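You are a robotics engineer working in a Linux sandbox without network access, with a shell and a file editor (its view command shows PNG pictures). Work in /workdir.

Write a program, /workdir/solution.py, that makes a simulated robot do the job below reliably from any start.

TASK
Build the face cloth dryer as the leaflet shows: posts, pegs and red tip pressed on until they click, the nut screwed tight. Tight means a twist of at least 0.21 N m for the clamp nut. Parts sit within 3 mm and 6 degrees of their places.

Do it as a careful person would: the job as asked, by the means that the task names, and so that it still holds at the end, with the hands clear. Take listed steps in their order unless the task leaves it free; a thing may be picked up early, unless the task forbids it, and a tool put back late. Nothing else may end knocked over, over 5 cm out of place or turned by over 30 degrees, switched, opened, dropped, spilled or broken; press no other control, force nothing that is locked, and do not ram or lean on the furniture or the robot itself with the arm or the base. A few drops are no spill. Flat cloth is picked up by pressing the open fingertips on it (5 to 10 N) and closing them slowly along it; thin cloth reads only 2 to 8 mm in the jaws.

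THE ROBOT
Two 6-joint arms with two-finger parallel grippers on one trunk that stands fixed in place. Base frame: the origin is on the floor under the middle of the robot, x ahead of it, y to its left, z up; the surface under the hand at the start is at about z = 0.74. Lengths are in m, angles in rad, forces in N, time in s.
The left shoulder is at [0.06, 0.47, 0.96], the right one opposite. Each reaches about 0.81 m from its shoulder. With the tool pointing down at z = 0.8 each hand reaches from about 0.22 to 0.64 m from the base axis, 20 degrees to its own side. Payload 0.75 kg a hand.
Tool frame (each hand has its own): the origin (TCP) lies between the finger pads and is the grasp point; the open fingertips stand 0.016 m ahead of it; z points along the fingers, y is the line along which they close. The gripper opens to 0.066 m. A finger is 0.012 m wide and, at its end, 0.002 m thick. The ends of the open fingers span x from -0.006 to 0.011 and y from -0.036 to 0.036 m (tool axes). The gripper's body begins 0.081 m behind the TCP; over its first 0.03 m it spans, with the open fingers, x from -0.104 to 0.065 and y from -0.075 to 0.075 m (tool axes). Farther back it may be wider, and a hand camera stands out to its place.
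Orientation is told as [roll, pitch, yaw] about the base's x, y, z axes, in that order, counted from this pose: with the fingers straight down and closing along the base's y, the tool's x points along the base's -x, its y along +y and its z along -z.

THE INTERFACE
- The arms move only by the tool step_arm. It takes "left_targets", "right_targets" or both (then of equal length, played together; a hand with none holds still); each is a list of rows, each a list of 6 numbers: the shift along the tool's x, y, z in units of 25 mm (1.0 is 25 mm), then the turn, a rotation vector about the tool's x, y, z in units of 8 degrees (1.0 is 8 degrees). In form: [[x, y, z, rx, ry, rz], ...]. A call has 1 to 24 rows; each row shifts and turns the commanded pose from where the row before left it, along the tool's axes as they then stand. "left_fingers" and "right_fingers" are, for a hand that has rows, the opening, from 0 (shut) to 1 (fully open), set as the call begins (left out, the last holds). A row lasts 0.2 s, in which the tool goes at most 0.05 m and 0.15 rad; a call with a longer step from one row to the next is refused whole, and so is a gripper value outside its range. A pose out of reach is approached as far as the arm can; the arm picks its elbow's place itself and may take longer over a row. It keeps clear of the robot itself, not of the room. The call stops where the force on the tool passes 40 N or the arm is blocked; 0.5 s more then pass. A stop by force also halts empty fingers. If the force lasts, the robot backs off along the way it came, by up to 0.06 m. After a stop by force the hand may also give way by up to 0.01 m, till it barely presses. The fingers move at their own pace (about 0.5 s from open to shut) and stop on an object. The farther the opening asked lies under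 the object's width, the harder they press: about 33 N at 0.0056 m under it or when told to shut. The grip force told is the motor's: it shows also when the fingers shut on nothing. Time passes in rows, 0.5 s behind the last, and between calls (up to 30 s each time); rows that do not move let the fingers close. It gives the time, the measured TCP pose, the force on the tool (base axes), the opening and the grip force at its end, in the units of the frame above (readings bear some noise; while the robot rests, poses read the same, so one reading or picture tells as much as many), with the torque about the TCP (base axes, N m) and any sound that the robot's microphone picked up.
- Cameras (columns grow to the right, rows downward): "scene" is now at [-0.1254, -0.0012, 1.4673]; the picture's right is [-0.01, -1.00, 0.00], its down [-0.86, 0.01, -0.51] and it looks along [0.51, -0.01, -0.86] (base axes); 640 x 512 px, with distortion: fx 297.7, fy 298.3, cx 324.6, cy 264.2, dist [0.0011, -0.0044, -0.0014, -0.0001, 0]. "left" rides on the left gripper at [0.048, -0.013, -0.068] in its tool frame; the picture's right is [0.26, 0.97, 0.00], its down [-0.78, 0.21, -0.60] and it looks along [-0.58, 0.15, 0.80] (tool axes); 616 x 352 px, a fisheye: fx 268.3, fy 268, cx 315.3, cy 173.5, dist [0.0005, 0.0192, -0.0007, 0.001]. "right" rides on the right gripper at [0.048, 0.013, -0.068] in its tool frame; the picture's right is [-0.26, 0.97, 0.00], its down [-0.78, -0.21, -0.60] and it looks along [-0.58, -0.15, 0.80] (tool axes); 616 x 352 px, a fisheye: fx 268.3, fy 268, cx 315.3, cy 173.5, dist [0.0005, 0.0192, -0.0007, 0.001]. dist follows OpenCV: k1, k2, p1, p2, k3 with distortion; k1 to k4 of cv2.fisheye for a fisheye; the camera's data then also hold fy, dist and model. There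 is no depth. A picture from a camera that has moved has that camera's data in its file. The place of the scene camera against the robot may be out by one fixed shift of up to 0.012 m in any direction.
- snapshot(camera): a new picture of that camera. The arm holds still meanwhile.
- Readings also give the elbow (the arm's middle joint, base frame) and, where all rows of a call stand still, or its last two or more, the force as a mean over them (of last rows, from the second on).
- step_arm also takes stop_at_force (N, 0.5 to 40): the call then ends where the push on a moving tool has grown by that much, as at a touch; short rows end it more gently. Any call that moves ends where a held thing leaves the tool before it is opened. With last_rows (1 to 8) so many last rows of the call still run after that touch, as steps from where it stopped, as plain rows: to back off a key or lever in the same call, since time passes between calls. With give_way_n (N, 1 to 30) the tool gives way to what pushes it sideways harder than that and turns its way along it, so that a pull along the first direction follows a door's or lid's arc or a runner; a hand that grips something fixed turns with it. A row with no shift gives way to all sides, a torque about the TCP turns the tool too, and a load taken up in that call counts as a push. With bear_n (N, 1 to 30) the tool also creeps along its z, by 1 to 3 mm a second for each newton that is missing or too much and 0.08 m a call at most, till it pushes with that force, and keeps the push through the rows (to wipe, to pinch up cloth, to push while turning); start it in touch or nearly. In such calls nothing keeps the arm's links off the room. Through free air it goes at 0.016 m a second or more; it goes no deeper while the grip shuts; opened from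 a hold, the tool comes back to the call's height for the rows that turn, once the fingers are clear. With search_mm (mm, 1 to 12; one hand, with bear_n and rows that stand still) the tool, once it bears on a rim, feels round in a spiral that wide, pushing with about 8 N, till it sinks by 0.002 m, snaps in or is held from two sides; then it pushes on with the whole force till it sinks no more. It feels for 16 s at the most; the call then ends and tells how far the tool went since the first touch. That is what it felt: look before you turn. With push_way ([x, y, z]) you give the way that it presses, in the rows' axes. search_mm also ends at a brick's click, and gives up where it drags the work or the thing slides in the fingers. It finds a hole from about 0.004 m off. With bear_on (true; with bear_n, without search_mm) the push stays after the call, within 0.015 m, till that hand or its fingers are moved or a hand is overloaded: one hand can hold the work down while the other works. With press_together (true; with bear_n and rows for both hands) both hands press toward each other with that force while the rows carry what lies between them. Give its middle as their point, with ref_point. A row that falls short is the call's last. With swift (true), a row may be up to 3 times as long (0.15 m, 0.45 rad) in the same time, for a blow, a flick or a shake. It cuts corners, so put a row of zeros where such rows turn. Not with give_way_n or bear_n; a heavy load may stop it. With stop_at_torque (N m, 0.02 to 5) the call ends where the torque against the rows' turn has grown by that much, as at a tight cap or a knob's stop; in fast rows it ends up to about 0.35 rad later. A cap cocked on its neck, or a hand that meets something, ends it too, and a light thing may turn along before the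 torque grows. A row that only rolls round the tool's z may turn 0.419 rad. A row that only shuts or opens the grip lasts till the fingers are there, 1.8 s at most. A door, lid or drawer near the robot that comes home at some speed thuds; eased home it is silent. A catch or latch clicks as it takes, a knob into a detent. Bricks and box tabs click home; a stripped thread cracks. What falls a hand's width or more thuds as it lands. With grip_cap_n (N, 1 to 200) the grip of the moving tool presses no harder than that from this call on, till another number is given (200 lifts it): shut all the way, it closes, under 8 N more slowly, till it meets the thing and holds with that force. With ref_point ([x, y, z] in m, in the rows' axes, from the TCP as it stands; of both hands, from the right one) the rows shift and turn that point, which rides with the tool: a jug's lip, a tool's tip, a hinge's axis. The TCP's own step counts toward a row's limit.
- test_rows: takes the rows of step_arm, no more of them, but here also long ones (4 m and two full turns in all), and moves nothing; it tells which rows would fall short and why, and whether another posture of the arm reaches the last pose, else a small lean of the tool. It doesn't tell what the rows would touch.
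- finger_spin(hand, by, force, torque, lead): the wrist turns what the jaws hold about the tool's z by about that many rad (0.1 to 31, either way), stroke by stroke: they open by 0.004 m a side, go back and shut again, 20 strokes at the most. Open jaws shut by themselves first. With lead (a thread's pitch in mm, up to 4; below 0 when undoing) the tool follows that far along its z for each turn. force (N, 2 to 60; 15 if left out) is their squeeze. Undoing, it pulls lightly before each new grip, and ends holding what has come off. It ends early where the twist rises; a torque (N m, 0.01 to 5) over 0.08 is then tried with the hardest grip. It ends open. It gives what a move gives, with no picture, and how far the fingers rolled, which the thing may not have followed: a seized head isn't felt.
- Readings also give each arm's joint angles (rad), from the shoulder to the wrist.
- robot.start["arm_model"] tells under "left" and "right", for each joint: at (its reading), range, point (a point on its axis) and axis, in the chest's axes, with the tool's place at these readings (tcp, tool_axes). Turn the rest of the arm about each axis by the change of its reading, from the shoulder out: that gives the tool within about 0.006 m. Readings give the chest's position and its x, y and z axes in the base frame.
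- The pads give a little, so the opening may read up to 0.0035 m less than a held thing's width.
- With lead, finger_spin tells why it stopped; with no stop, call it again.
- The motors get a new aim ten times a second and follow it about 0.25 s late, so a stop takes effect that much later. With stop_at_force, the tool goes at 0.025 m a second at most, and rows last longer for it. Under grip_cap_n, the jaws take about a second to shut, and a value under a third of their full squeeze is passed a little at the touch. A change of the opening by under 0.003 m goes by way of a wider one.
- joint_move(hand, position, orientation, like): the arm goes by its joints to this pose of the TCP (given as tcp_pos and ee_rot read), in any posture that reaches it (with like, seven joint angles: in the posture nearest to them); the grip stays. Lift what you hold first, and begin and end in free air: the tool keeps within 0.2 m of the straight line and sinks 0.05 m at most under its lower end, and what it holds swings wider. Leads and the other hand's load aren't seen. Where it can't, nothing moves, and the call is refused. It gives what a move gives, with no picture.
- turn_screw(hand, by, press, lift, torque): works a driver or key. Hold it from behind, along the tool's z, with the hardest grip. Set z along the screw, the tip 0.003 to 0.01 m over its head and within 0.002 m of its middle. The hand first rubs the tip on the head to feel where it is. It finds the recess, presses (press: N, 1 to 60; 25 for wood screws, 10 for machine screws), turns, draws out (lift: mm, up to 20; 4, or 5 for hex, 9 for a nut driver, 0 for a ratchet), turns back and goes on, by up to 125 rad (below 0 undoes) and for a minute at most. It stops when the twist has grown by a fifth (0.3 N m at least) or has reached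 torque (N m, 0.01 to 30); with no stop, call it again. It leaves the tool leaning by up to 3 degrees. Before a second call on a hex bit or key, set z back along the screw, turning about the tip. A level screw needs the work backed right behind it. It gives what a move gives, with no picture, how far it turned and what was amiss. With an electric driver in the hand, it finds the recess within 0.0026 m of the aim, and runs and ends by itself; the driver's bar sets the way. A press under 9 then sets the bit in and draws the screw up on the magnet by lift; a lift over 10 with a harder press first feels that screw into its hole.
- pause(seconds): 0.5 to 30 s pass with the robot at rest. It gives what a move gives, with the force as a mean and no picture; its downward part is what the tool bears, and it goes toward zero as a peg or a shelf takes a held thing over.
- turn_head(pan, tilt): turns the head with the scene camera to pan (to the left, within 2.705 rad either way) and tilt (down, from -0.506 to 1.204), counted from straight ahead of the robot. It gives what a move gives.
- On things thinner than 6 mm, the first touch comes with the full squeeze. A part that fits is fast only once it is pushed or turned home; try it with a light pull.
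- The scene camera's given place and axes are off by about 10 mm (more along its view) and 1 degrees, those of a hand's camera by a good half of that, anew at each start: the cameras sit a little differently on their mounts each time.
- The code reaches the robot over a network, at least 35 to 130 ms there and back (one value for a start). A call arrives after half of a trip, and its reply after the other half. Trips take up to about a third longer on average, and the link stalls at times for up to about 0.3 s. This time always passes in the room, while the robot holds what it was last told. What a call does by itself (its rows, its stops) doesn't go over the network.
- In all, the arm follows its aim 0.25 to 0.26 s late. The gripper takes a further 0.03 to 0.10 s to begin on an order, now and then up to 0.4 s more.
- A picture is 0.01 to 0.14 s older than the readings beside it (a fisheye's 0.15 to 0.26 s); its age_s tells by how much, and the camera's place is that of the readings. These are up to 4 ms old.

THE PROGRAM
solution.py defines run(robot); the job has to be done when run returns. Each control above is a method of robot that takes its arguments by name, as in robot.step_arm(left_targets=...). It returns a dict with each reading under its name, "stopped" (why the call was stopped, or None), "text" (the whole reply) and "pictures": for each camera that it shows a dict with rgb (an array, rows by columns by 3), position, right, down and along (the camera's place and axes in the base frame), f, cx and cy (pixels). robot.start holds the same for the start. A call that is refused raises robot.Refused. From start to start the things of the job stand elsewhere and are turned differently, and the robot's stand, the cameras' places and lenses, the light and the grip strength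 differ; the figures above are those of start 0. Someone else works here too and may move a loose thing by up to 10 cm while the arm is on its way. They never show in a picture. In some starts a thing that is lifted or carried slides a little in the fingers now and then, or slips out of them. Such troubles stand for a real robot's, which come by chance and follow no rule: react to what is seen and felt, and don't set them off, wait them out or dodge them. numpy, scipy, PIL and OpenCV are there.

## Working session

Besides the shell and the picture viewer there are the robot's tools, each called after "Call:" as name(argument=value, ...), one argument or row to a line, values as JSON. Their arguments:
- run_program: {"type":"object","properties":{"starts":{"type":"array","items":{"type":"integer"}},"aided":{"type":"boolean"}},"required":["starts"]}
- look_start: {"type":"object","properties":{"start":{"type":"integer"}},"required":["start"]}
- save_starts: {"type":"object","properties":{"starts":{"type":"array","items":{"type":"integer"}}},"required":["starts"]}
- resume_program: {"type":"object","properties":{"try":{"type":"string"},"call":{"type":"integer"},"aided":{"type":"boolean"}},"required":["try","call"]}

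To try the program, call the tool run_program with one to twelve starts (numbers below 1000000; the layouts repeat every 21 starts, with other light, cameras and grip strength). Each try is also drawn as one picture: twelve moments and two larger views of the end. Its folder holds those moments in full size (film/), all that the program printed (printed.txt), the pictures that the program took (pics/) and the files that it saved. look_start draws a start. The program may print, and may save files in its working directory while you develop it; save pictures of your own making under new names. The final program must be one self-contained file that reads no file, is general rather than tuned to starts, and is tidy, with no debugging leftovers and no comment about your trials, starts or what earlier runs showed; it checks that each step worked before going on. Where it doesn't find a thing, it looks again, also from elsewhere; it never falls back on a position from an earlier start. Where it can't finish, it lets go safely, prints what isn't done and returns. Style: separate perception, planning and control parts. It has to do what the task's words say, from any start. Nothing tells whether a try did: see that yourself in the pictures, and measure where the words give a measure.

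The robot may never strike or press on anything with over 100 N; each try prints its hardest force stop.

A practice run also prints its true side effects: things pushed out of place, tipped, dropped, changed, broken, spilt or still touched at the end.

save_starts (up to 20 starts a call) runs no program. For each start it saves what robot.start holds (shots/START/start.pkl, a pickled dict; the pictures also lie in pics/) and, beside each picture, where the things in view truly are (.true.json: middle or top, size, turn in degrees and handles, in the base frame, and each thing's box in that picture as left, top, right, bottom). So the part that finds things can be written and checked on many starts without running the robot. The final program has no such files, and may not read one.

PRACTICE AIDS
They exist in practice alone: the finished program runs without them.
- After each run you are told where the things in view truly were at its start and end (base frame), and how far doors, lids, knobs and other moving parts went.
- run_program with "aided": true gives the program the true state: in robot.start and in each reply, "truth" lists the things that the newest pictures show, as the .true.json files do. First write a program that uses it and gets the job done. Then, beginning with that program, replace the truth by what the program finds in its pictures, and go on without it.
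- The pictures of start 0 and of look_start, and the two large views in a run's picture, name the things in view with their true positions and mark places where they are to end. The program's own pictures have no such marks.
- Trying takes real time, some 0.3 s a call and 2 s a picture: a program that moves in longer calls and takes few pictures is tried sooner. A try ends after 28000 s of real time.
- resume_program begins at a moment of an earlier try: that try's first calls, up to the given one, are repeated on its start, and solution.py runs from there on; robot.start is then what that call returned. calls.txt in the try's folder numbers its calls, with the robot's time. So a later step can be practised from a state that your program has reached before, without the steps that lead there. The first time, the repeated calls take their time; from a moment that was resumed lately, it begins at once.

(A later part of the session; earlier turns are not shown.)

View /workdir/v/a.png

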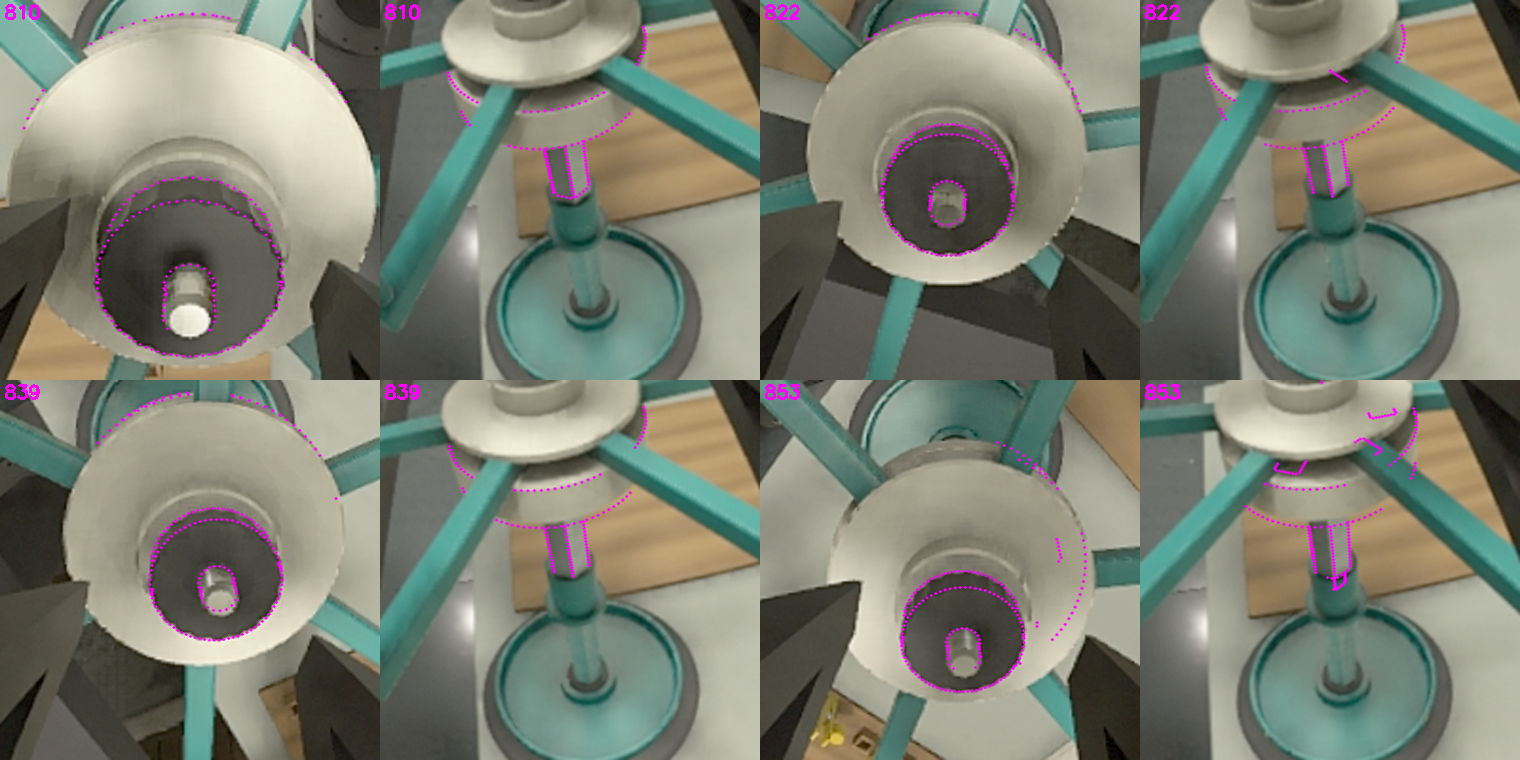

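```bash
cd /workdir; wc -l src/*.py; cat src/k_task.py
```

```text
   342 src/a_geometry.py
    72 src/b_kinematics.py
   181 src/c_shapes.py
   489 src/d_vision.py
   291 src/e_search.py
   198 src/f_clearance.py
   170 src/g_parts.py
   460 src/h_planner.py
   323 src/i_control.py
   241 src/j_scout.py
   696 src/k_task.py
  3463 total


# ======================================================================
# The job
# ======================================================================

def note(*words):
    print(*words)


def in_lane(part, lane):
    return part.kind.cloud.room(part.pose[None], lane, 9 * MM)[0] < 8 * MM


class Builder:
    PATIENCE = 12

    def __init__(self, robot):
        self.rng = np.random.default_rng(0)
        self.world = World(make_hands(robot.start))
        self.link = Link(robot, self.world.hands)
        self.planner = Planner(self.world, self.rng)
        self.mover = Mover(self.link, self.world, self.rng)
        self.scout = Scout(self.link, self.world, self.planner, self.mover, self.rng)
        self.servos, self.glances = self.mover.servos, []

    # ---- taking, handing over and putting down

    def close_on(self, hand, part, grip, width, gap, approach=None, span=None):
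        """Bring the open fingers from where they hover to a grip, or askew of it to straddle a wider span, and shut them."""
        approach, span = (grip, width) if approach is None else (approach, span)
        servo, goal, self.glances = self.servos[hand], part.pose @ approach, []
        try:
            for back, step, tolerance in ((12, 12, [1.2, 1.2, 3]), (0, 5, [1.8, 1.8, 1.3])):
                if servo.line(goal @ shift(z=-back * MM), step * MM, span + 2 * gap if back else None):
                    raise Trouble(f"the fingers are blocked on their way to the {part.name}")
                servo.settle(goal @ shift(z=-back * MM), np.array(tolerance) * MM, 2)
            miss = (inv(goal) @ hand.tool)[:3, 3]
            servo.fingers(0)
            note("  grip", part.name, hand.name, "miss", np.round(miss / MM, 1), "width %.1f/%.1f" % (hand.opening / MM, width / MM))
            if not width - 5 * MM < hand.opening < span + 3.5 * MM:
                raise Trouble(f"the fingers missed the {part.name}")
        except Trouble:
            part.failures += 1
            servo.fingers(max(span, hand.opening) + 2 * gap)
            servo.line(hand.tool @ shift(z=-self.planner.HOVER))
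            raise
        hand.load, hand.grip, hand.width = part, grip @ shift(*miss * [1, 0, 1]), width

    def let_go(self, hand, gap=Kind.GAP):
        servo, hand.load = self.servos[hand], None
        servo.fingers(hand.width + 2 * gap)
        servo.line(hand.tool @ shift(z=-self.planner.BACK - 5 * MM))

    def as_expected(self, hand, part):
        """Measure a part that lies on the table from where a hand hovers; False if it lies otherwise than was thought."""
        expected, picture = part.pose, self.link.picture(hand)
        earlier = [glance for seen, glance in self.glances if seen is part][-2:]
        self.scout.measure([picture] + earlier, {part: spread([3, 3, 1], [3, 3, 4])}, reconsider=True)
        share = support([picture], part, self.world.things(part))[0]
        self.glances.append((part, picture))
        note("  look", part.name, "%.2f" % share, fmt(offset(part.pose, expected)))
        if share < self.scout.PLAIN - 0.08 * part.doubts:
            part.pose, part.doubts, self.glances = expected, part.doubts + 1, []
            if part.colour:
                part.lose()
            raise Trouble(f"the {part.name} is not where it was seen")
        return not part.shape.differs(part.pose, expected)

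    def take(self, part, choices, i):
        """Close on a part that lies on the table; False if that has to be planned anew."""
        hand = choices.hand
        approach, span, _, index = (column[i] for column in part.kind.approaches)
        part.pose = choices.poses[i]
        hover = part.pose @ approach @ shift(z=-self.planner.HOVER)
        q, narrow = hand.nearest(hover, choices.postures[i]), span + 2 * choices.gaps[i]
        roomy = gripper_room(hover[None], WIDE_OPEN, self.world.obstacles())[0] > 7 * MM
        self.mover.make_room(hand, [q, choices.postures[i]])
        self.mover.travel(hand, q, WIDE_OPEN if roomy else narrow)
        if not self.as_expected(hand, part):
            return False
        self.close_on(hand, part, part.kind.grips[index], part.kind.widths[index], choices.gaps[i], approach, span)
        part.setbacks = 0
        return True

    def pick(self, part, choices, i):
        if not self.take(part, choices, i):
            return None
        hand = choices.hand
        self.servos[hand].line(raised(hand.tool, self.planner.LIFT + 3 * MM))
        return hand

    def put_down(self, hand, poses):
        """Put the held part down in one of these poses or, failing that, on a free place."""
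        part, servo = hand.load, self.servos[hand]
        near = (spot for lying in self.planner.ways_to_lie(hand)
                for spot in islice(self.planner.handy_spots(part, hand, self.world.foot.middle, lying=lying), 12))
        while True:
            choice = self.planner.placings(hand, part, poses, joining=False, held=True) if len(poses) else None
            if choice and np.isfinite(choice.costs[0]):
                break
            poses = next(near, None)
            if poses is None:
                raise Trouble(f"there is no place for the {part.name}")
        q = hand.nearest(raised(choice.poses[0], self.planner.LIFT) @ hand.grip, choice.postures[0])
        self.mover.make_room(hand, [q, choice.postures[0]])
        self.mover.travel(hand, q)
        servo.line(raised(choice.poses[0], 7 * MM) @ hand.grip)
        servo.line(raised(choice.poses[0], -2 * MM) @ hand.grip, step=3 * MM)
        rested = shift(*(part.middle - apply(choice.poses[0], part.shape.middle)) * [1, 1, 0]) @ choice.poses[0]
        self.let_go(hand, choice.gaps[0])
        part.pose = rested
        if max(R[2] @ rested[2, :3] for R in part.shape.rests) < 0.999:
            part.lose()
        elif self.scout.measure([self.link.picture(hand)], {part: spread([4, 4, 1], [3, 3, 6])})[0] < self.scout.SURE:
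            part.pose = rested

    def hand_over(self, giver, costs, copies):
        """Pass the held part to the other hand, in the cheapest of its grips that both arms can meet for."""
        part, taker = giver.load, giver.other
        kind = part.kind
        for i in varied(kind.grips, costs + 0.3 * part.failures * self.rng.random(len(costs)), 8):
            grip = kind.shape.copies[copies[i]] @ kind.grips[i]
            meeting = self.planner.meeting(giver, grip)
            if meeting:
                break
        else:
            raise Trouble(f"the hands cannot meet to pass the {part.name}")
        self.mover.make_room(giver, [meeting[0]])
        self.mover.travel(giver, meeting[0])
        hover = taker.nearest(part.pose @ grip @ shift(z=-self.planner.HOVER), meeting[1])
        self.mover.travel(taker, hover, 50 * MM, may_send_away=False)
        pictures = [self.link.picture(giver), self.link.picture(taker)]
        before = part.pose
        share, = self.scout.measure(pictures, {part: held_doubt(giver) + spread(2.5, 0.5)}, anchor=1, reconsider=True)
        note("  meet", part.name, "%.2f" % share, np.round(offset(part.pose, before) / ([MM] * 3 + [DEG] * 3), 1))
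        if share < self.scout.FAINT:
            part.pose, part.failures = before, part.failures + 1
            raise Trouble(f"the {part.name} is not seen in the {giver.name} hand")
        giver.grip = inv(part.pose) @ giver.tool
        if part.shape.differs(part.pose, before) and np.linalg.norm(offset(part.pose, before)[3:]) > 0.4:
            return giver
        part.pose = part.pose @ kind.shape.copies[copies[i]]
        giver.grip = inv(part.pose) @ giver.tool
        self.close_on(taker, part, kind.grips[i], kind.widths[i], kind.GAP)
        self.let_go(giver)
        return taker

    def fetch(self, parts, places):
        """Get one of these like parts into a hand, in a grip that is fit for joining it at one of the places."""
        planner, kind = self.planner, parts[0].kind
        goals = [parent.pose @ seat for parent, seat in places]
        levels = planner.prospects(parts[0], goals)
        hand, handovers = next((hand for hand in self.world.hands if hand.load), None), 0
        for _ in range(10):
            if not hand:
                known = [part for part in parts if part.pose is not None and not part.parent]
                if not known:
                    raise Trouble(f"no {parts[0].name} is to be found")
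                cost, part, choices, i = planner.best_pick(known, levels[-1])
                note(" pick", parts[0].name, "%.2f" % cost, choices and choices.hand.name,
                     [[round(float(level[h].min()), 2) for h in self.world.hands] for level in levels])
                if kind.stands and cost > planner.REGRASP + 0.5:
                    if self.ferry(known[0], levels[0], cost):
                        continue
                if not np.isfinite(cost) or part.failures % 3 == 2:
                    if self.drag(part if np.isfinite(cost) else known[0]):
                        continue
                if not np.isfinite(cost):
                    raise Trouble(f"there is no way to take the {parts[0].name}")
                hand, handovers = self.pick(part, choices, i), 0
                continue
            direct = planner.placings(hand, hand.load, goals, joining=True, held=True).costs[0]
            if kind.stands:
                return hand
            costs, copies = planner.partners(kind, hand.grip, hand.width)
            costs = costs + planner.HANDOVER + kind.weakness + levels[max(2 - handovers % 4, 0)][hand.other]
            note("  direct %.2f handover %.2f" % (direct, costs.min()))
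            if np.isfinite(direct) and direct <= costs.min() + 0.2:
                return hand
            hand, handovers = self.hand_over(hand, costs, copies), handovers + 1
        raise Trouble(f"the {parts[0].name} could not be brought into a good grip")

    def move(self, part, poses, choices, i):
        hand = self.pick(part, choices, i)
        if hand:
            self.put_down(hand, poses)

    def ferry(self, part, onward, direct_cost=np.inf):
        """Move a part to where it is easier to take, if that is worth it."""
        for cost, poses in self.planner.ferry_spots(part, onward):
            first, choices, i = self.planner.best_move(part, poses)
            note("  ferry %.2f + %.2f" % (first, cost))
            if 0.5 * first + self.planner.REGRASP + cost < direct_cost:
                self.move(part, poses, choices, i)
                return True
        return False

    def drag(self, part):
        """Draw a part that is hard to take to a better place, with the shut fingertips pressed on it; False if there is no way."""
        plan = self.planner.dragging(part)
        if not plan:
            return False
        hand, q, tool, way = plan
        servo, expected, hover = self.servos[hand], part.middle, hand.nearest(raised(tool, self.planner.LIFT), q)
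        self.mover.make_room(hand, [hover, q])
        self.mover.travel(hand, hover, 30 * MM)
        if not self.as_expected(hand, part):
            return True
        tool, self.glances = shift(*part.middle - expected) @ tool, []
        note("  drag", part.name, part.middle, way, q)
        servo.line(raised(tool, 8 * MM), opening=0.0)
        servo.settle(raised(tool, 8 * MM), np.array([1.5, 1.5, 3]) * MM, 2)
        servo.line(tool, 3 * MM)
        servo.press(tool[:3, 3], -np.outer([2, 4, 4], EZ), -np.outer([1, 1, 1], EZ))
        note("  pressed", fmt(offset(hand.tool, tool)))
        servo.line(shift(*way) @ hand.tool, 5 * MM, force=1.5 * unit(way) - 4 * EZ)
        note("  dragged", fmt(offset(hand.tool, tool)))
        servo.line(raised(hand.tool, self.planner.LIFT))
        part.pose, part.failures = shift(*way / 2) @ part.pose, 0
        part.lose()
        self.scout.search_missing(part.name)
        return True

    # ---- making room for the dryer

    def tidy(self, part, dryer, lane):
        """Move a part if it lies in the foot's lane, or if it would be hard to take once the dryer stands."""
        world, planner, kind = self.world, self.planner, part.kind
        anyhow = onward = {hand: np.zeros(len(kind.grips)) for hand in world.hands}
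        with world.imagining(dryer, part.name):
            if kind.stands:
                onward = planner.prospects(part, [dryer[part.name][0].pose])[0]

        def later(poses=None):
            with world.imagining(dryer, part.name):
                return planner.best_pick([part], onward, poses)[0] - min(costs.min() for costs in onward.values())

        for _ in range(5):
            if part.pose is None:
                return
            now, then, blocking = planner.best_pick([part], anyhow)[0], later(), in_lane(part, lane)
            if now > 2 and min(hand.reach(part.middle) for hand in world.hands) > 0.66 and self.drag(part):
                continue
            if not blocking and (then < 1 or then < now + 0.7):
                return
            note(" tidy", part.name, part.middle, "lane" if blocking else "later %.1f" % then)
            receiver = min(world.hands, key=lambda hand: onward[hand].min() + 10 * hand.reach(part.middle))
            best = (np.inf,)
            for poses in islice(planner.handy_spots(part, receiver, dryer["foot"][0].middle, lane), 8):
                if not kind.stands or later(poses) < (2 if blocking else min(2, then - 0.6)):
                    best = min(best, (*planner.best_move(part, poses), poses), key=lambda option: option[0])
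                if best[0] < 1:
                    break
            if np.isfinite(best[0]):
                hand = self.pick(part, *best[1:3])
                if hand:
                    with world.imagining(dryer, part.name):
                        choice = planner.placings(hand, part, best[3], joining=False, held=True)
                    self.put_down(hand, choice.poses[:1] if np.isfinite(choice.costs[0]) else best[3])
                continue
            own = {receiver: anyhow[receiver], receiver.other: anyhow[receiver] + np.inf}
            if not ((blocking or then > 2.5) and self.ferry(part, own, planner.best_pick([part], own)[0] + planner.REGRASP)):
                return

    def place_foot(self):
        """Slide the foot to where both hands can work on it, once the way is clear."""
        world, foot = self.world, self.world.foot
        for attempt in range(7):
            site = self.planner.foot_site() if attempt < 6 else foot.pose[:3, 3]
            note("site", site, "from", foot.pose[:3, 3], [round(float(h.reach(site)), 3) for h in world.hands])
            way = (site - foot.pose[:3, 3]) * [1, 1, 0]
            lane = [foot.moved(shift(*way * share) @ foot.pose) for share in np.linspace(0.1, 1, 10)]
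< truncated lines 287-400 >
...] * 3), 1)


class Joining:
    """Puts the part that a hand holds on its seat, while the other hand watches."""

    PECKS = np.array([[0, 0], [0, 0], [0, 0], [1, 0], [-1, 0], [0, 1], [0, -1]]) * 1.6 * MM

    def __init__(self, builder, hand, places):
        self.builder, self.hand, self.part, self.servo = builder, hand, hand.load, builder.servos[hand]
        self.kind, self.world, self.link = self.part.kind, builder.world, builder.link
        self.choice = builder.planner.placings(hand, self.part, [parent.pose @ seat for parent, seat in places], joining=True, held=True)
        if not np.isfinite(self.choice.costs[0]):
            raise Trouble(f"the {self.part.name} cannot be joined in this grip")
        self.parent = places[self.choice.which[0]][0]
        self.seat = inv(self.parent.pose) @ self.choice.poses[0]
        self.watched, self.clicks, self.aside = False, self.link.clicks, np.zeros(2)
        self.postures = self.sweep()

    @property
    def home(self):
        return self.parent.pose @ self.seat

    def tool_at(self, height):
        return self.home @ shift(*self.aside, height) @ self.hand.grip

    def astray(self):
        """The twist from the seat to the part, in the seat's axes."""
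        return offset(inv(self.home) @ self.part.pose, np.eye(4))

    @property
    def fast(self):
        return self.link.clicks > self.clicks

    @property
    def inside(self):
        astray = self.astray()
        return np.linalg.norm(astray[:2]) < 5 * MM and astray[2] < self.kind.entry - 3 * MM and np.linalg.norm(astray[3:5]) < 10 * DEG

    @property
    def done(self):
        return self.fast if self.kind.clicks else self.astray()[2] < self.kind.slack

    # ---- looking

    def watch(self, eye):
        """Bring the other hand to where it sees the joint across the sight from this eye; tell whether it got there."""
        points = apply(self.home, grid([-0.006, -0.006, 0.004], [0.006, 0.006, self.kind.entry + 0.016], 0.012).reshape(-1, 3))
        there = self.builder.scout.watch(self.hand.other, points, eye, self.hand, self.postures)
        self.watched |= there
        return there

    def pictures(self, wider=False):
        """A picture from each hand and, if asked, one more from elsewhere."""
        pictures = [self.link.picture(eye) for eye in (self.hand, self.hand.other)[:1 + self.watched]]
        if wider and self.watch(pictures[-1].pose[:3, 3]):
            pictures.append(self.link.picture(self.hand.other))
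        if self.parent.name == "arm":
            self.builder.scout.measure_crown(pictures)
        return pictures

    def leeway(self, guide):
        """How far the counterpart may lie from where it is thought to; an arm can only swing about its tenon."""
        if guide.name != "arm":
            return spread([2.5, 2.5, 2], [0.8, 0.8, 3])
        to_middle = about_origin(guide.pose[:3, 3] - guide.middle)
        return to_middle @ spread(1.3, [0.7, 0.7, 2.5]) @ to_middle.T

    def look(self, pictures, doubts, guesses=None):
        """Measure the part and its counterpart against each other; tell whether both are confirmed.

        Of the fits with each of the doubts from each of the guesses, a later one has to be plainly better to be preferred.
        """
        hand, part, scout = self.hand, self.part, self.builder.scout
        post, hub = (self.world.parts[name][0] for name in ("threaded post", "hub"))
        guide = together([post, hub] if hub.parent and self.parent in (post, hub) else [self.parent])
        before, was, fits = part.pose, guide.pose, []
        if self.inside and not guesses:
            part.pose = shift(*self.home[:3, :2] @ -self.astray()[:2]) @ before
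            fits.append((scout.measure_joined(pictures, part, guide), part.pose, guide.pose))
        for doubt, guess in product(doubts, guesses or [before]):
            part.pose, guide.pose = guess, was
            both = {part: doubt, guide: self.leeway(guide)}
            shares = scout.measure(pictures[::-1], both, anchor=-1) if guesses else scout.measure(pictures, both)
            fits.append((shares, part.pose, guide.pose))
        note("  fits", *[np.round(fit[0], 2) for fit in fits]) if len(fits) > 1 else None
        shares, part.pose, guide.pose = fits[np.argmax([sum(fit[0]) - 0.04 * i for i, fit in enumerate(fits)])]
        seen = min(shares[:1 + self.watched]) > Scout.SURE
        note("  moved", fmt(offset(part.pose, before)))
        if seen:
            self.world.correct(guide.members[0], guide.pose)
        else:
            part.pose = before
        if hand.load:
            hand.grip = inv(part.pose) @ hand.tool
        note("  joint", np.round(shares, 2), fmt(offset(guide.pose, was)), "astray", fmt(self.astray()))
        return seen

    def find(self, pictures):
        """Look for the held part, with ever wider doubts."""
        hand, doubt = self.hand, square_up(self.hand)
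        pads = hand.tool @ shift(*FINGERTIP - EZ * 4 * MM)
        turned = [pads @ frame(ry(angle * DEG)) @ inv(pads) @ self.part.pose for angle in (20, -20, 40, -40)]
        return (self.look(pictures, [doubt / 16, doubt]) or self.look(pictures, [4 * doubt, 9 * held_doubt(hand)])
                or self.look(pictures, [2 * doubt], turned))

    def confirm(self, pictures=None):
        """Measure the held part against its counterpart, and make sure that it can still be joined."""
        hand, part = self.hand, self.part
        if not (self.find(pictures or self.pictures()) or self.find(self.pictures(wider=True))):
            raise Trouble(f"the {part.name} and the {self.parent.name} are not seen as expected")
        if np.linalg.norm(self.astray()[3:]) > 25 * DEG:
            raise Trouble(f"the {part.name} has turned in the fingers")
        tool = self.tool_at(0)
        roomy = gripper_room(tool[None], hand.width, self.world.obstacles(part))[0] > -0.7 * MM
        if not (self.inside or roomy and np.isfinite(hand.strain(hand.nearest(tool, hand.joints)))):
            raise Trouble(f"the {part.name} cannot be joined as it lies in the fingers")

    def check(self):
        """Look for the part in its joint, once the fingers are off it."""
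        part, pictures = self.part, self.pictures()
        guesses = [part.pose] * (part.pose is not None) + [self.home @ shift(z=self.kind.entry * share) for share in (0.1, 0.6, 1)]
        for guess in guesses:
            part.pose = guess
            if self.look(pictures, [spread([2, 2, 4], [2, 2, 4])]) and np.linalg.norm(self.astray()[:2]) < 4 * MM:
                break
        else:
            part.pose = self.home
            if not self.fast:
                part.lose()
                raise Trouble(f"the {part.name} is not on its seat")
        note("  RESULT", part.name, "clicks", self.link.clicks - self.clicks, fmt(self.astray()))

    # ---- moving

    def sweep(self):
        """The postures that the arm takes at work, with the first at the joint's mouth and the last well over it."""
        return [self.hand.nearest(T, self.choice.postures[0]) for T in
                (self.tool_at(self.kind.entry), self.tool_at(0), self.tool_at(0) @ shift(z=-Planner.BACK),
                 self.tool_at(self.kind.lift))]

    def approach(self):
        hand, mover = self.hand, self.builder.mover
        mover.make_room(hand, self.postures)
        mover.travel(hand, self.postures[-1])
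        self.watch((hand.rig.tool(self.postures[0]) @ hand.rig.mount)[:3, 3])
        self.confirm()

    def hover(self, height, tolerance):
        """Come to a height over the seat, centred to within the tolerance."""
        self.servo.settle(self.tool_at(height), np.array([tolerance, tolerance, 2 * MM]), 4, inv(self.hand.grip)[:3, 3])

    def push(self, height, force):
        """Bear toward a height over the seat while the push leans round in a circle, so that the bevels guide the part."""
        around, axes = np.vstack([np.c_[regular(10, 1.0), np.zeros(10)], np.zeros((2, 3))]), self.home[:3, :3].T
        forces = min(0.3 * force, 2.5) * around - force * EZ
        self.servo.press(self.part.pose[:3, 3], forces @ axes, (around - EZ) @ axes, self.tool_at(height))
        note("  push %2d" % force, fmt(self.astray()))

    def enter(self):
        """Set the part on the mouth of the joint and push; tell whether it went in."""
        entry = self.kind.entry
        self.hover(entry + 3.5 * MM, 0.8 * MM)
        note("  hover  ", fmt(self.astray()), np.round(self.aside / MM, 1))
        self.clicks = self.link.clicks
        self.servo.touch(self.tool_at(entry - 2 * MM), np.array([0.5, 0.5, 1.5]) * MM, inv(self.hand.grip)[:3, 3])
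        note("  touch  ", fmt(self.astray()))
        for force in (4, 8):
            self.push(entry - 2 * MM, force)
            if self.fast or self.astray()[2] < entry - 4 * MM:
                return True
        return False

    def insert(self):
        """Try where the joint is seen, then where it is seen from more sides, then round about."""
        kind = self.kind
        if kind.clear > kind.entry:
            self.servo.line(self.tool_at(kind.clear + 8 * MM))
            self.confirm()
            self.hover(kind.clear + 4 * MM, 1.2 * MM)
        for i, self.aside in enumerate(self.PECKS):
            self.servo.line(self.tool_at(kind.entry + 7 * MM))
            self.confirm(self.pictures(wider=i or self.part.setbacks))
            if self.enter():
                return
        raise Trouble(f"the {self.part.name} does not go in")

    def drive(self, forces):
        """Push the part down to its seat, harder only where it sticks, and on till it clicks if it is one that does."""
        level = 0
        for _ in range(10):
            height = self.astray()[2]
            self.push(max(height - 6 * MM, 0), forces[level])
            if self.fast if self.kind.clicks else level and self.astray()[2] < 2 * MM:
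                break
            level += self.astray()[2] > height - 1.5 * MM or self.astray()[2] < 3 * MM
            if level == len(forces) or self.astray()[2] < -3 * MM:
                break
        self.servo.relax()

    def fasten(self):
        """Drive the part home; harder only once it is seen to be in its joint, for it may slide or turn in the fingers."""
        for forces in ((4,) if self.kind.clicks else (4, 8), (8, 13), (13, 19, 26)):
            if not self.fast:
                self.drive(forces)
            if self.fast:
                return
            self.confirm()
            if not self.inside:
                self.confirm(self.pictures(wider=True))
            if not self.inside:
                raise Trouble(f"the {self.part.name} has missed its joint")
            if self.done:
                return

    def run(self):
        builder, hand, part, gap = self.builder, self.hand, self.part, self.choice.gaps[0]
        self.approach()
        for attempt in range(4):
            try:
                builder.close_on(hand, part, shift(z=MM) @ hand.grip, hand.width, gap) if attempt else self.insert()
                self.fasten()
            except Trouble as trouble:
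                if hand.load and not self.fast and (self.kind.clicks or not self.inside):
                    self.servo.line(raised(hand.tool, self.kind.lift - self.astray()[2]), 5 * MM)
                    raise
                print(trouble)
            builder.let_go(hand, gap)
            self.check()
            if self.done:
                break
        else:
            part.fault = f"the {part.name} is not surely home"
        part.parent, part.seat = self.parent, self.seat
        if part.name == "hub":
            self.parent.pose = part.pose @ inv(self.seat)


class Screwing(Joining):
    """Sets the nut on its thread, runs it down with a light grip and turns it tight with a firm one."""

    TIGHT, TORQUE = 0.29, 0.33
    LIGHT_GRIP, FULL_GRIP = 10, 200
    fast = done = False

    def sweep(self):
        postures = super().sweep()
        return postures[:1] + [q + [0, 0, 0, 0, 0, roll] for q in postures[:2] for roll in np.arange(1, 8) * np.pi / 4] + postures[1:]

    def roll_range(self):
        """How far the wrist can roll back and on from where it is."""
        rolls, q = np.arange(0, 3.0, 0.05), self.hand.joints
        free = np.isfinite(self.hand.strain(np.c_[np.tile(q[:5] + [0, 0, 0, 0, 0.02], (len(rolls), 1)), rolls]))
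        return np.array([-1, 1]) * rolls[free].max(initial=1.0) - q[5]

    def bear(self):
        down = -self.home[None, :3, 2].repeat(2, 0)
        self.servo.press(self.part.pose[:3, 3], 3 * down, down)

    def regrip(self):
        """Let go, roll back, look, and take the nut lightly with the wrist's axis on the rod's."""
        hand, part, servo = self.hand, self.part, self.servo
        servo.relax()
        hand.load = None
        servo.fingers(hand.width + 16 * MM)
        servo.roll(self.roll_range()[0])
        if not self.look(self.pictures(), [spread([1, 1, 3], [1.5, 1.5, 1])]):
            raise Trouble("the nut is not seen on its thread")
        upright = turn_onto(hand.tool[:3, 2], -self.home[:3, 2]) @ hand.tool[:3, :3]
        tip = EZ * FINGERTIP[2]
        goal = frame(upright, apply(self.home, EZ * (self.astray()[2] + 4.5 * MM))) @ shift(*-tip)
        servo.settle(goal, np.array([0.8, 0.8, 1.3]) * MM, 4, tip)
        servo.fingers(0, grip_cap_n=self.LIGHT_GRIP)
        note("  regrip", fmt(offset(goal, hand.tool)), "%.1f" % (hand.opening / MM))
        hand.load, hand.grip = part, inv(part.pose) @ hand.tool

    def tighten(self):
        """Turn slowly with a firm grip; tell whether the nut then withstands the torque."""
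        self.servo.fingers(0, grip_cap_n=self.FULL_GRIP)
        for _ in range(4):
            if self.roll_range()[1] > 0.6 and self.servo.roll(0.5, 0.025, stop_at_torque=self.TORQUE):
                if self.servo.twist(self.TIGHT):
                    return True
            note("  slow", self.hand.joints[5], self.link.reading[self.hand.name + "_wrist_torque"])
        return False

    def fasten(self):
        hand, servo = self.hand, self.servo
        if not self.fast:
            self.drive((4, 8))
        try:
            for _ in range(14):
                self.bear()
                self.fast = True
                stopped = servo.roll(self.roll_range()[1], stop_at_torque=0.15)
                note("  STROKE", stopped, hand.joints[5], fmt(self.astray()), self.link.reading[hand.name + "_wrist_torque"])
                self.done = bool(stopped) and self.astray()[2] < 5.5 * MM and self.tighten()
                if self.done:
                    break
                self.regrip()
            servo.relax()
        finally:
            servo.fingers(hand.width + 2 * Kind.GAP, grip_cap_n=self.FULL_GRIP)
            hand.load = None
        for arm in self.world.parts["arm"]:
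            arm.pose = arm.parent.pose @ arm.seat if arm.parent else arm.pose


def run(robot):
    Builder(robot).build()
```

```bash
cd /workdir; cat src/i_control.py
```

```text
# ======================================================================
# Control: moving the arms and the fingers
# ======================================================================

UPRIGHT = np.diag([-1.0, 1, -1])
CAMERA_PLACE = np.array([47.55, 12.6, -67.8]) * MM


def mirror(side):
    """The signs that turn the joint readings of an arm into its chain's angles."""
    return np.array([-1, 1, 1, -1, 1, -1]) if side == "left" else np.ones(6)


def tool_read(reading, side):
    turn = Rotation.from_euler("xyz", reading[side + "_ee_rot"]).as_matrix()
    return frame(turn @ UPRIGHT, reading[side + "_tcp_pos"])


def make_hands(start):
    hands = []
    for side, sign in (("left", -1), ("right", 1)):
        chain = Chain(np.add(start["chest position"], start["arm_model"][side]["point"][1]))
        mount = inv(tool_read(start, side)) @ camera_frame(start["pictures"][side])
        mount[:3, 3] = CAMERA_PLACE * [1, sign, 1]
        hands.append(Hand(side, Rig(mount, chain)))
    hands[0].other, hands[1].other = hands[1], hands[0]
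    return hands


class Servo:
    """Drives one arm. Its joints are springs with friction: each stands still while its aim lies within a dead band."""

    ROW_SHIFT, ROW_TURN, ROW_ROLL = 0.044, 0.135, 0.4
    STIFFNESS = np.array([73, 250, 230, 57, 100, 6.5])
    UNSTEADINESS = np.array([1.2, 2.5, 2.5, 1.8, 1.8, 1.8]) * 1e-3
    STRAIGHT_WRIST = 0.13

    def __init__(self, link, hand):
        self.link, self.hand, self.chain = link, hand, hand.rig.chain
        self.learnt = np.zeros((2, 6))
        self.forget_aim()

    def dead_band(self, q):
        """Aim less reading, for joints that go down (first row) and up (second row); the hand's weight shifts and widens it."""
        lever = self.chain.jacobian(q, apply(self.chain.tool(q), EZ * -0.1))[2]
        half = [1.5, 1, 8, 2, 2.5, 2] + np.abs(lever) * [0, 26, 0, 20, 0, 0]
        return (lever * [0, 41, 24, 60, 50, 0] + [-half, half]) * 1e-3 + self.learnt

    def _lead(self, q, going):
        """The aim that takes each joint to q as it goes down (-1), stands (0) or goes up (1)."""
        down, up = self.dead_band(q)
        return q + (up + down) / 2 + going * (up - down) / 2

    def forget_aim(self):
        """After a stop, the robot has set an aim of its own."""
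        self.aim, self.aim_known = self._lead(self.hand.joints, 0), False

    def _jump(self, aim):
        """Set the aim by a move of the joints; False if that is refused."""
        T = self.chain.tool(aim)
        try:
            reply = self.link.call("joint_move", hand=self.hand.name, position=T[:3, 3].tolist(),
                                   orientation=Rotation.from_matrix(T[:3, :3] @ UPRIGHT).as_euler("xyz").tolist(),
                                   like=np.insert(aim * mirror(self.hand.name), 2, 0).tolist())
        except self.link.robot.Refused:
            return False
        self.aim, self.aim_known = aim, True
        if reply["stopped"]:
            self.forget_aim()
        self.link.check_loads()
        return self.aim_known

    def _step(self, rows, opening=None, **options):
        """Tell why the rows were not all played, if so."""
        side = self.hand.name
        if opening is not None:
            options[side + "_fingers"] = float(np.clip(opening / WIDE_OPEN, 0, 1))
        reply = self.link.call("step_arm", **{side + "_targets": np.asarray(rows, float).tolist()}, **options)
        stopped = reply["stopped"] or ("out of reach" if "out of reach" in reply["text"] else None)
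        if stopped:
            self.forget_aim()
        self.link.check_loads()
        return stopped

    def _play(self, aims, opening=None, **options):
        """Lead the aim through these postures in rows that are short enough; tell why it stopped, if it did."""
        if not self.aim_known:
            self._jump(self.aim)
        poses = [self.chain.tool(self.aim)]
        for start, end in zip([self.aim] + list(aims), aims):
            for count in range(int(np.abs(end - start).max() / 0.2) + 1, 200):
                way = self.chain.links(np.linspace(start, end, count + 1))[2]
                steps = np.array([offset(a, b) for a, b in zip(way[1:], way)])
                if (np.linalg.norm(steps.reshape(-1, 2, 3), axis=2) < [self.ROW_SHIFT, self.ROW_TURN]).all():
                    break
            poses += list(way[1:])
        steps = [inv(a) @ b for a, b in zip(poses, poses[1:])]
        rows = [np.r_[step[:3, 3] / 0.025, rotvec(step[:3, :3]) / (8 * DEG)] for step in steps]
        self.aim = aims[-1]
        for first in range(0, len(rows), 24):
            stopped = self._step(rows[first:first + 24], None if first else opening, **options)
            if stopped:
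                return stopped
        return None

    def _glide(self, aim, opening):
        """Lead the aim straight to a posture; by the joints while the wrist is too straight for rows."""
        start, way = self.aim, aim - self.aim
        enter, leave = np.sort((np.array([-1, 1]) * self.STRAIGHT_WRIST - start[4]) / (way[4] or 1e-9)).clip(0, 1)
        if enter == leave:
            return self._play([aim] * 2, opening)
        stopped = self._play([start + enter * way], opening) if enter or opening is not None else None
        for share in np.linspace(enter, leave, int((leave - enter) * np.abs(way).max() / 0.5) + 2)[1:]:
            if not stopped and not self._jump(start + share * way):
                stopped = self._play([start + share * way]) if self.aim_known else "a move of the joints failed"
        return stopped or (self._play([aim] * 2) if leave < 1 else None)

    def follow(self, path, opening=None):
        """Go along a path of postures through free air; tell why it stopped, if it did."""
        self.learnt *= 0.5
        for before, q in zip([self.hand.joints] + path, path):
            stopped, opening = self._glide(self._lead(q, np.sign(q - before)), opening), None
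            if stopped:
                return stopped
        return None

    def _postures(self, tools):
        postures = [self.hand.joints]
        for tool in tools:
            postures.append(self.hand.toward(tool, postures[-1]))
        return np.array(postures)

    def line(self, goal, step=0.012, opening=None, force=(0, 0, 0)):
        """Move the tool straight to a frame, perhaps bearing with a force meanwhile; tell why it stopped, if it did."""
        hand = self.hand
        twist = offset(goal, hand.tool)
        count = int(max(np.linalg.norm(twist[:3]) / step, np.linalg.norm(twist[3:]) / 0.1)) + 1
        postures = self._postures([nudge(hand.tool, twist * i / count) for i in range(1, count + 1)])
        going = np.clip(np.diff(postures, axis=0) * count / 2e-3, -1, 1)
        aims = [self._lead(q, sense) + force @ self.chain.jacobian(q, self.chain.tool(q)[:3, 3])[:3] / self.STIFFNESS
                for q, sense in zip(postures[1:], going)]
        return self._play(aims + aims[-1:], opening)

    def _correction(self, goal, tolerance, point):
        """The joints' steps toward a frame, and the miss in units of the tolerance along x, y and z of the base.

        A joint that moves brings in its own unsteadiness, so only those move that gain more than that.
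        """
        hand, weights = self.hand, 1 / np.r_[tolerance, [0.9 * DEG] * 3]
        miss = weights * np.r_[apply(goal, point) - apply(hand.tool, point), offset(goal, hand.tool)[3:]]
        effects = weights[:, None] * self.chain.jacobian(hand.joints, apply(hand.tool, point))
        moving = np.array(list(product((0, 1), repeat=6)))
        steps = np.linalg.pinv(effects * moving[:, None], rcond=3e-3) @ miss * moving
        left = ((steps @ effects.T - miss) ** 2).sum(1) + moving @ ((effects * self.UNSTEADINESS) ** 2).sum(0)
        return steps[1 + left[1:].argmin()], np.linalg.norm(miss)

    def settle(self, goal, tolerance, tries=3, point=FINGERTIP):
        """In free air, correct until a point of the tool is where the goal puts it, and learn the dead bands meanwhile."""
        for _ in range(tries):
            step, miss = self._correction(goal, tolerance, point)
            if miss < 1:
                break
            q, going = self.hand.joints + step, np.sign(step)
            aim = self._lead(q, going)
            if not self._jump(aim) and self._play([aim] * 2):
                raise Trouble(f"the {self.hand.name} hand is blocked")
            self.learnt += np.clip(q - self.hand.joints, -0.012, 0.012) * (0.45 * np.abs(going) + np.outer([-0.1, 0.1], going))

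    def touch(self, goal, tolerance, point):
        """Make a short, exact move that may end in a light touch."""
        step, _ = self._correction(goal, tolerance, point)
        return self._play([self._lead(self.hand.joints + share * step, np.sign(step)) for share in (0.5, 1, 1)])

    def press(self, point, forces, ways, tool=None):
        """Push through a point with one force after another, by aiming past a tool frame or the present one.

        Each force comes with the way in which the work may yield, and the joints' friction is made up for along that way.
        """
        q = self.hand.joints if tool is None else self._postures([tool])[1]
        effects = self.chain.jacobian(q, point)
        going = np.clip(ways @ np.linalg.pinv(effects, rcond=1e-2)[:, :3].T / 0.7, -1, 1)
        return self._play(self._lead(q, going) + forces @ effects[:3] / self.STIFFNESS)

    def relax(self):
        """Take the strain out of an arm that is held by what it grips or touches."""
        self._play([self._lead(self.hand.joints, 0)] * 2)

    def roll(self, angle, step=ROW_ROLL, **options):
        """Turn the wrist about the tool's axis; tell why it stopped, if it did."""
        if not self.aim_known:
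            self._jump(self.aim)
        count = min(int(abs(angle) / step) + 1, 23)
        self.aim = self.aim + [0, 0, 0, 0, 0, angle]
        return self._step([[0, 0, 0, 0, 0, angle / count / (8 * DEG)]] * count + [[0] * 6], **options)

    def twist(self, torque):
        """Bear on about the tool's axis; tell whether the work stands still under that torque."""
        aim = self._lead(self.hand.joints, np.eye(6)[5])
        for _ in range(5):
            self._play([aim] * 3)
            felt = -self.hand.tool[:3, 2] @ self.link.reading[self.hand.name + "_wrist_torque"]
            note("  twist %.3f" % felt, self.hand.joints[5])
            if felt > torque:
                return True
            aim = aim + np.eye(6)[5] * (1.15 * torque - felt) / self.STIFFNESS[5]
        return False

    def fingers(self, opening, **options):
        self._step(np.zeros((1, 6)), opening, **options)


class Link:
    """Passes calls to the robot and keeps the hands' state in step with its readings.

    The tool's reading is steadier than those of the joints, but has a constant bias, which the
    camera's place that comes with a picture is free of.
    """

    def __init__(self, robot, hands):
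        self.robot, self.hands, self.reading = robot, hands, robot.start
        self.clicks = 0
        self.biases = {hand: [] for hand in hands}
        for hand in hands:
            self._learn_bias(hand, robot.start["pictures"][hand.name])

    def _update(self, hand, tool):
        angles = np.delete(self.reading[hand.name + "_joint angles"], 2) * mirror(hand.name)
        exact = hand.rig.chain.nearest(tool, angles)
        hand.joints = exact if np.isfinite(exact).all() else angles
        hand.opening = self.reading[hand.name + "_opening"]
        if hand.load:
            hand.load.pose = hand.tool @ inv(hand.grip)

    def _learn_bias(self, hand, data):
        tool = camera_frame(data) @ inv(hand.rig.nominal_mount)
        self.biases[hand].append((tool_read(self.reading, hand.name) - tool)[:3, 3])
        self._update(hand, tool)

    def _listen(self, reply):
        sounds = str(reply.get("heard"))
        self.clicks += sounds.count("snap") + sounds.count("click") - sounds.count("pop")
        return reply

    def call(self, control, **arguments):
        self.reading = reply = getattr(self.robot, control)(**arguments)
        self._listen(reply)
        note("     ", control, extra(reply)) if extra(reply) else None
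        for hand in self.hands:
            self._update(hand, shift(*-np.median(self.biases[hand], 0)) @ tool_read(reply, hand.name))
        return reply

    def check_loads(self):
        for hand in self.hands:
            if hand.load and hand.opening < hand.width - 6 * MM:
                part, hand.load = hand.load, None
                part.lose()
                raise Trouble(f"the {part.name} slipped out of the {hand.name} hand")

    def picture(self, hand):
        data = self._listen(self.robot.snapshot(camera=hand.name))["pictures"][hand.name]
        self._learn_bias(hand, data)
        return Picture(data, hand.rig, hand.joints, hand.opening, hand.other.bodies())

    def scene_picture(self, rig=None):
        data = self._listen(self.robot.snapshot(camera="scene"))["pictures"]["scene"]
        arms = [body for hand in self.hands for body in hand.bodies()]
        return Picture(data, rig or Rig(camera_frame(data)), other_hands=arms)


class Mover:
    """Takes the arms through free air, round the things and round each other."""

    def __init__(self, link, world, rng):
        self.world, self.rng = world, rng
        self.servos = {hand: Servo(link, hand) for hand in world.hands}

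    def _get_clear(self, hand, obstacles):
        """Draw a hand back or up if that gives it more room."""
        tools = np.array([shift(z=up) @ hand.tool @ shift(z=-back) for up, back in ((0, 0), (0, 0.03), (0.03, 0), (0.03, 0.03), (0.07, 0))])
        postures = np.nan_to_num(hand.nearest(tools, hand.joints))
        best = np.where(np.isfinite(hand.strain(postures)), hand.room(postures, obstacles, 12 * MM), -1).argmax()
        if best:
            self.servos[hand].line(tools[best])

    def _plan(self, hand, goal, opening, obstacles, may_send_away):
        """A free path, and whether the fingers may take their opening at once."""
        if may_send_away:
            self.make_room(hand, [goal], 15 * MM)
        remedies = [lambda: self.rest(hand.other)] * may_send_away
        remedies += [lambda: self._get_clear(hand, obstacles + hand.other.bodies())] + [lambda: self.rest(hand)] * (goal is not hand.rest)
        while True:
            present, path = hand.opening, None
            at_once = opening is not None and (opening < present or hand.room(hand.joints[None], obstacles, 0.04)[0] > 0.03)
            hand.opening = max(opening, present) if at_once else present
            for strict in (True, False):
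                path = path or find_path(hand, goal, obstacles + hand.other.bodies(), self.world.front_edge, self.rng, strict)
            hand.opening = present
            if path:
                return path, at_once
            if not remedies:
                raise Trouble(f"there is no free way for the {hand.name} arm")
            remedies.pop(0)()

    def travel(self, hand, goal, opening=None, also_avoid=(), may_send_away=True):
        for _ in range(3):
            path, at_once = self._plan(hand, goal, opening, self.world.obstacles(hand.load) + list(also_avoid), may_send_away)
            stopped = self.servos[hand].follow(path, opening if at_once else None)
            if not stopped:
                if opening is not None and not at_once:
                    self.servos[hand].fingers(opening)
                return
        raise Trouble(f"the {hand.name} arm stopped on its way: {stopped}")

    def rest(self, hand):
        if np.abs(hand.joints - hand.rest).max() > 0.1:
            self.travel(hand, hand.rest, may_send_away=False)

    def make_room(self, hand, postures, margin=25 * MM):
        """Send the other arm to rest if it is near any of these postures."""
        if hand.room(np.array(postures), hand.other.bodies()).min() < margin:
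            self.rest(hand.other)
```

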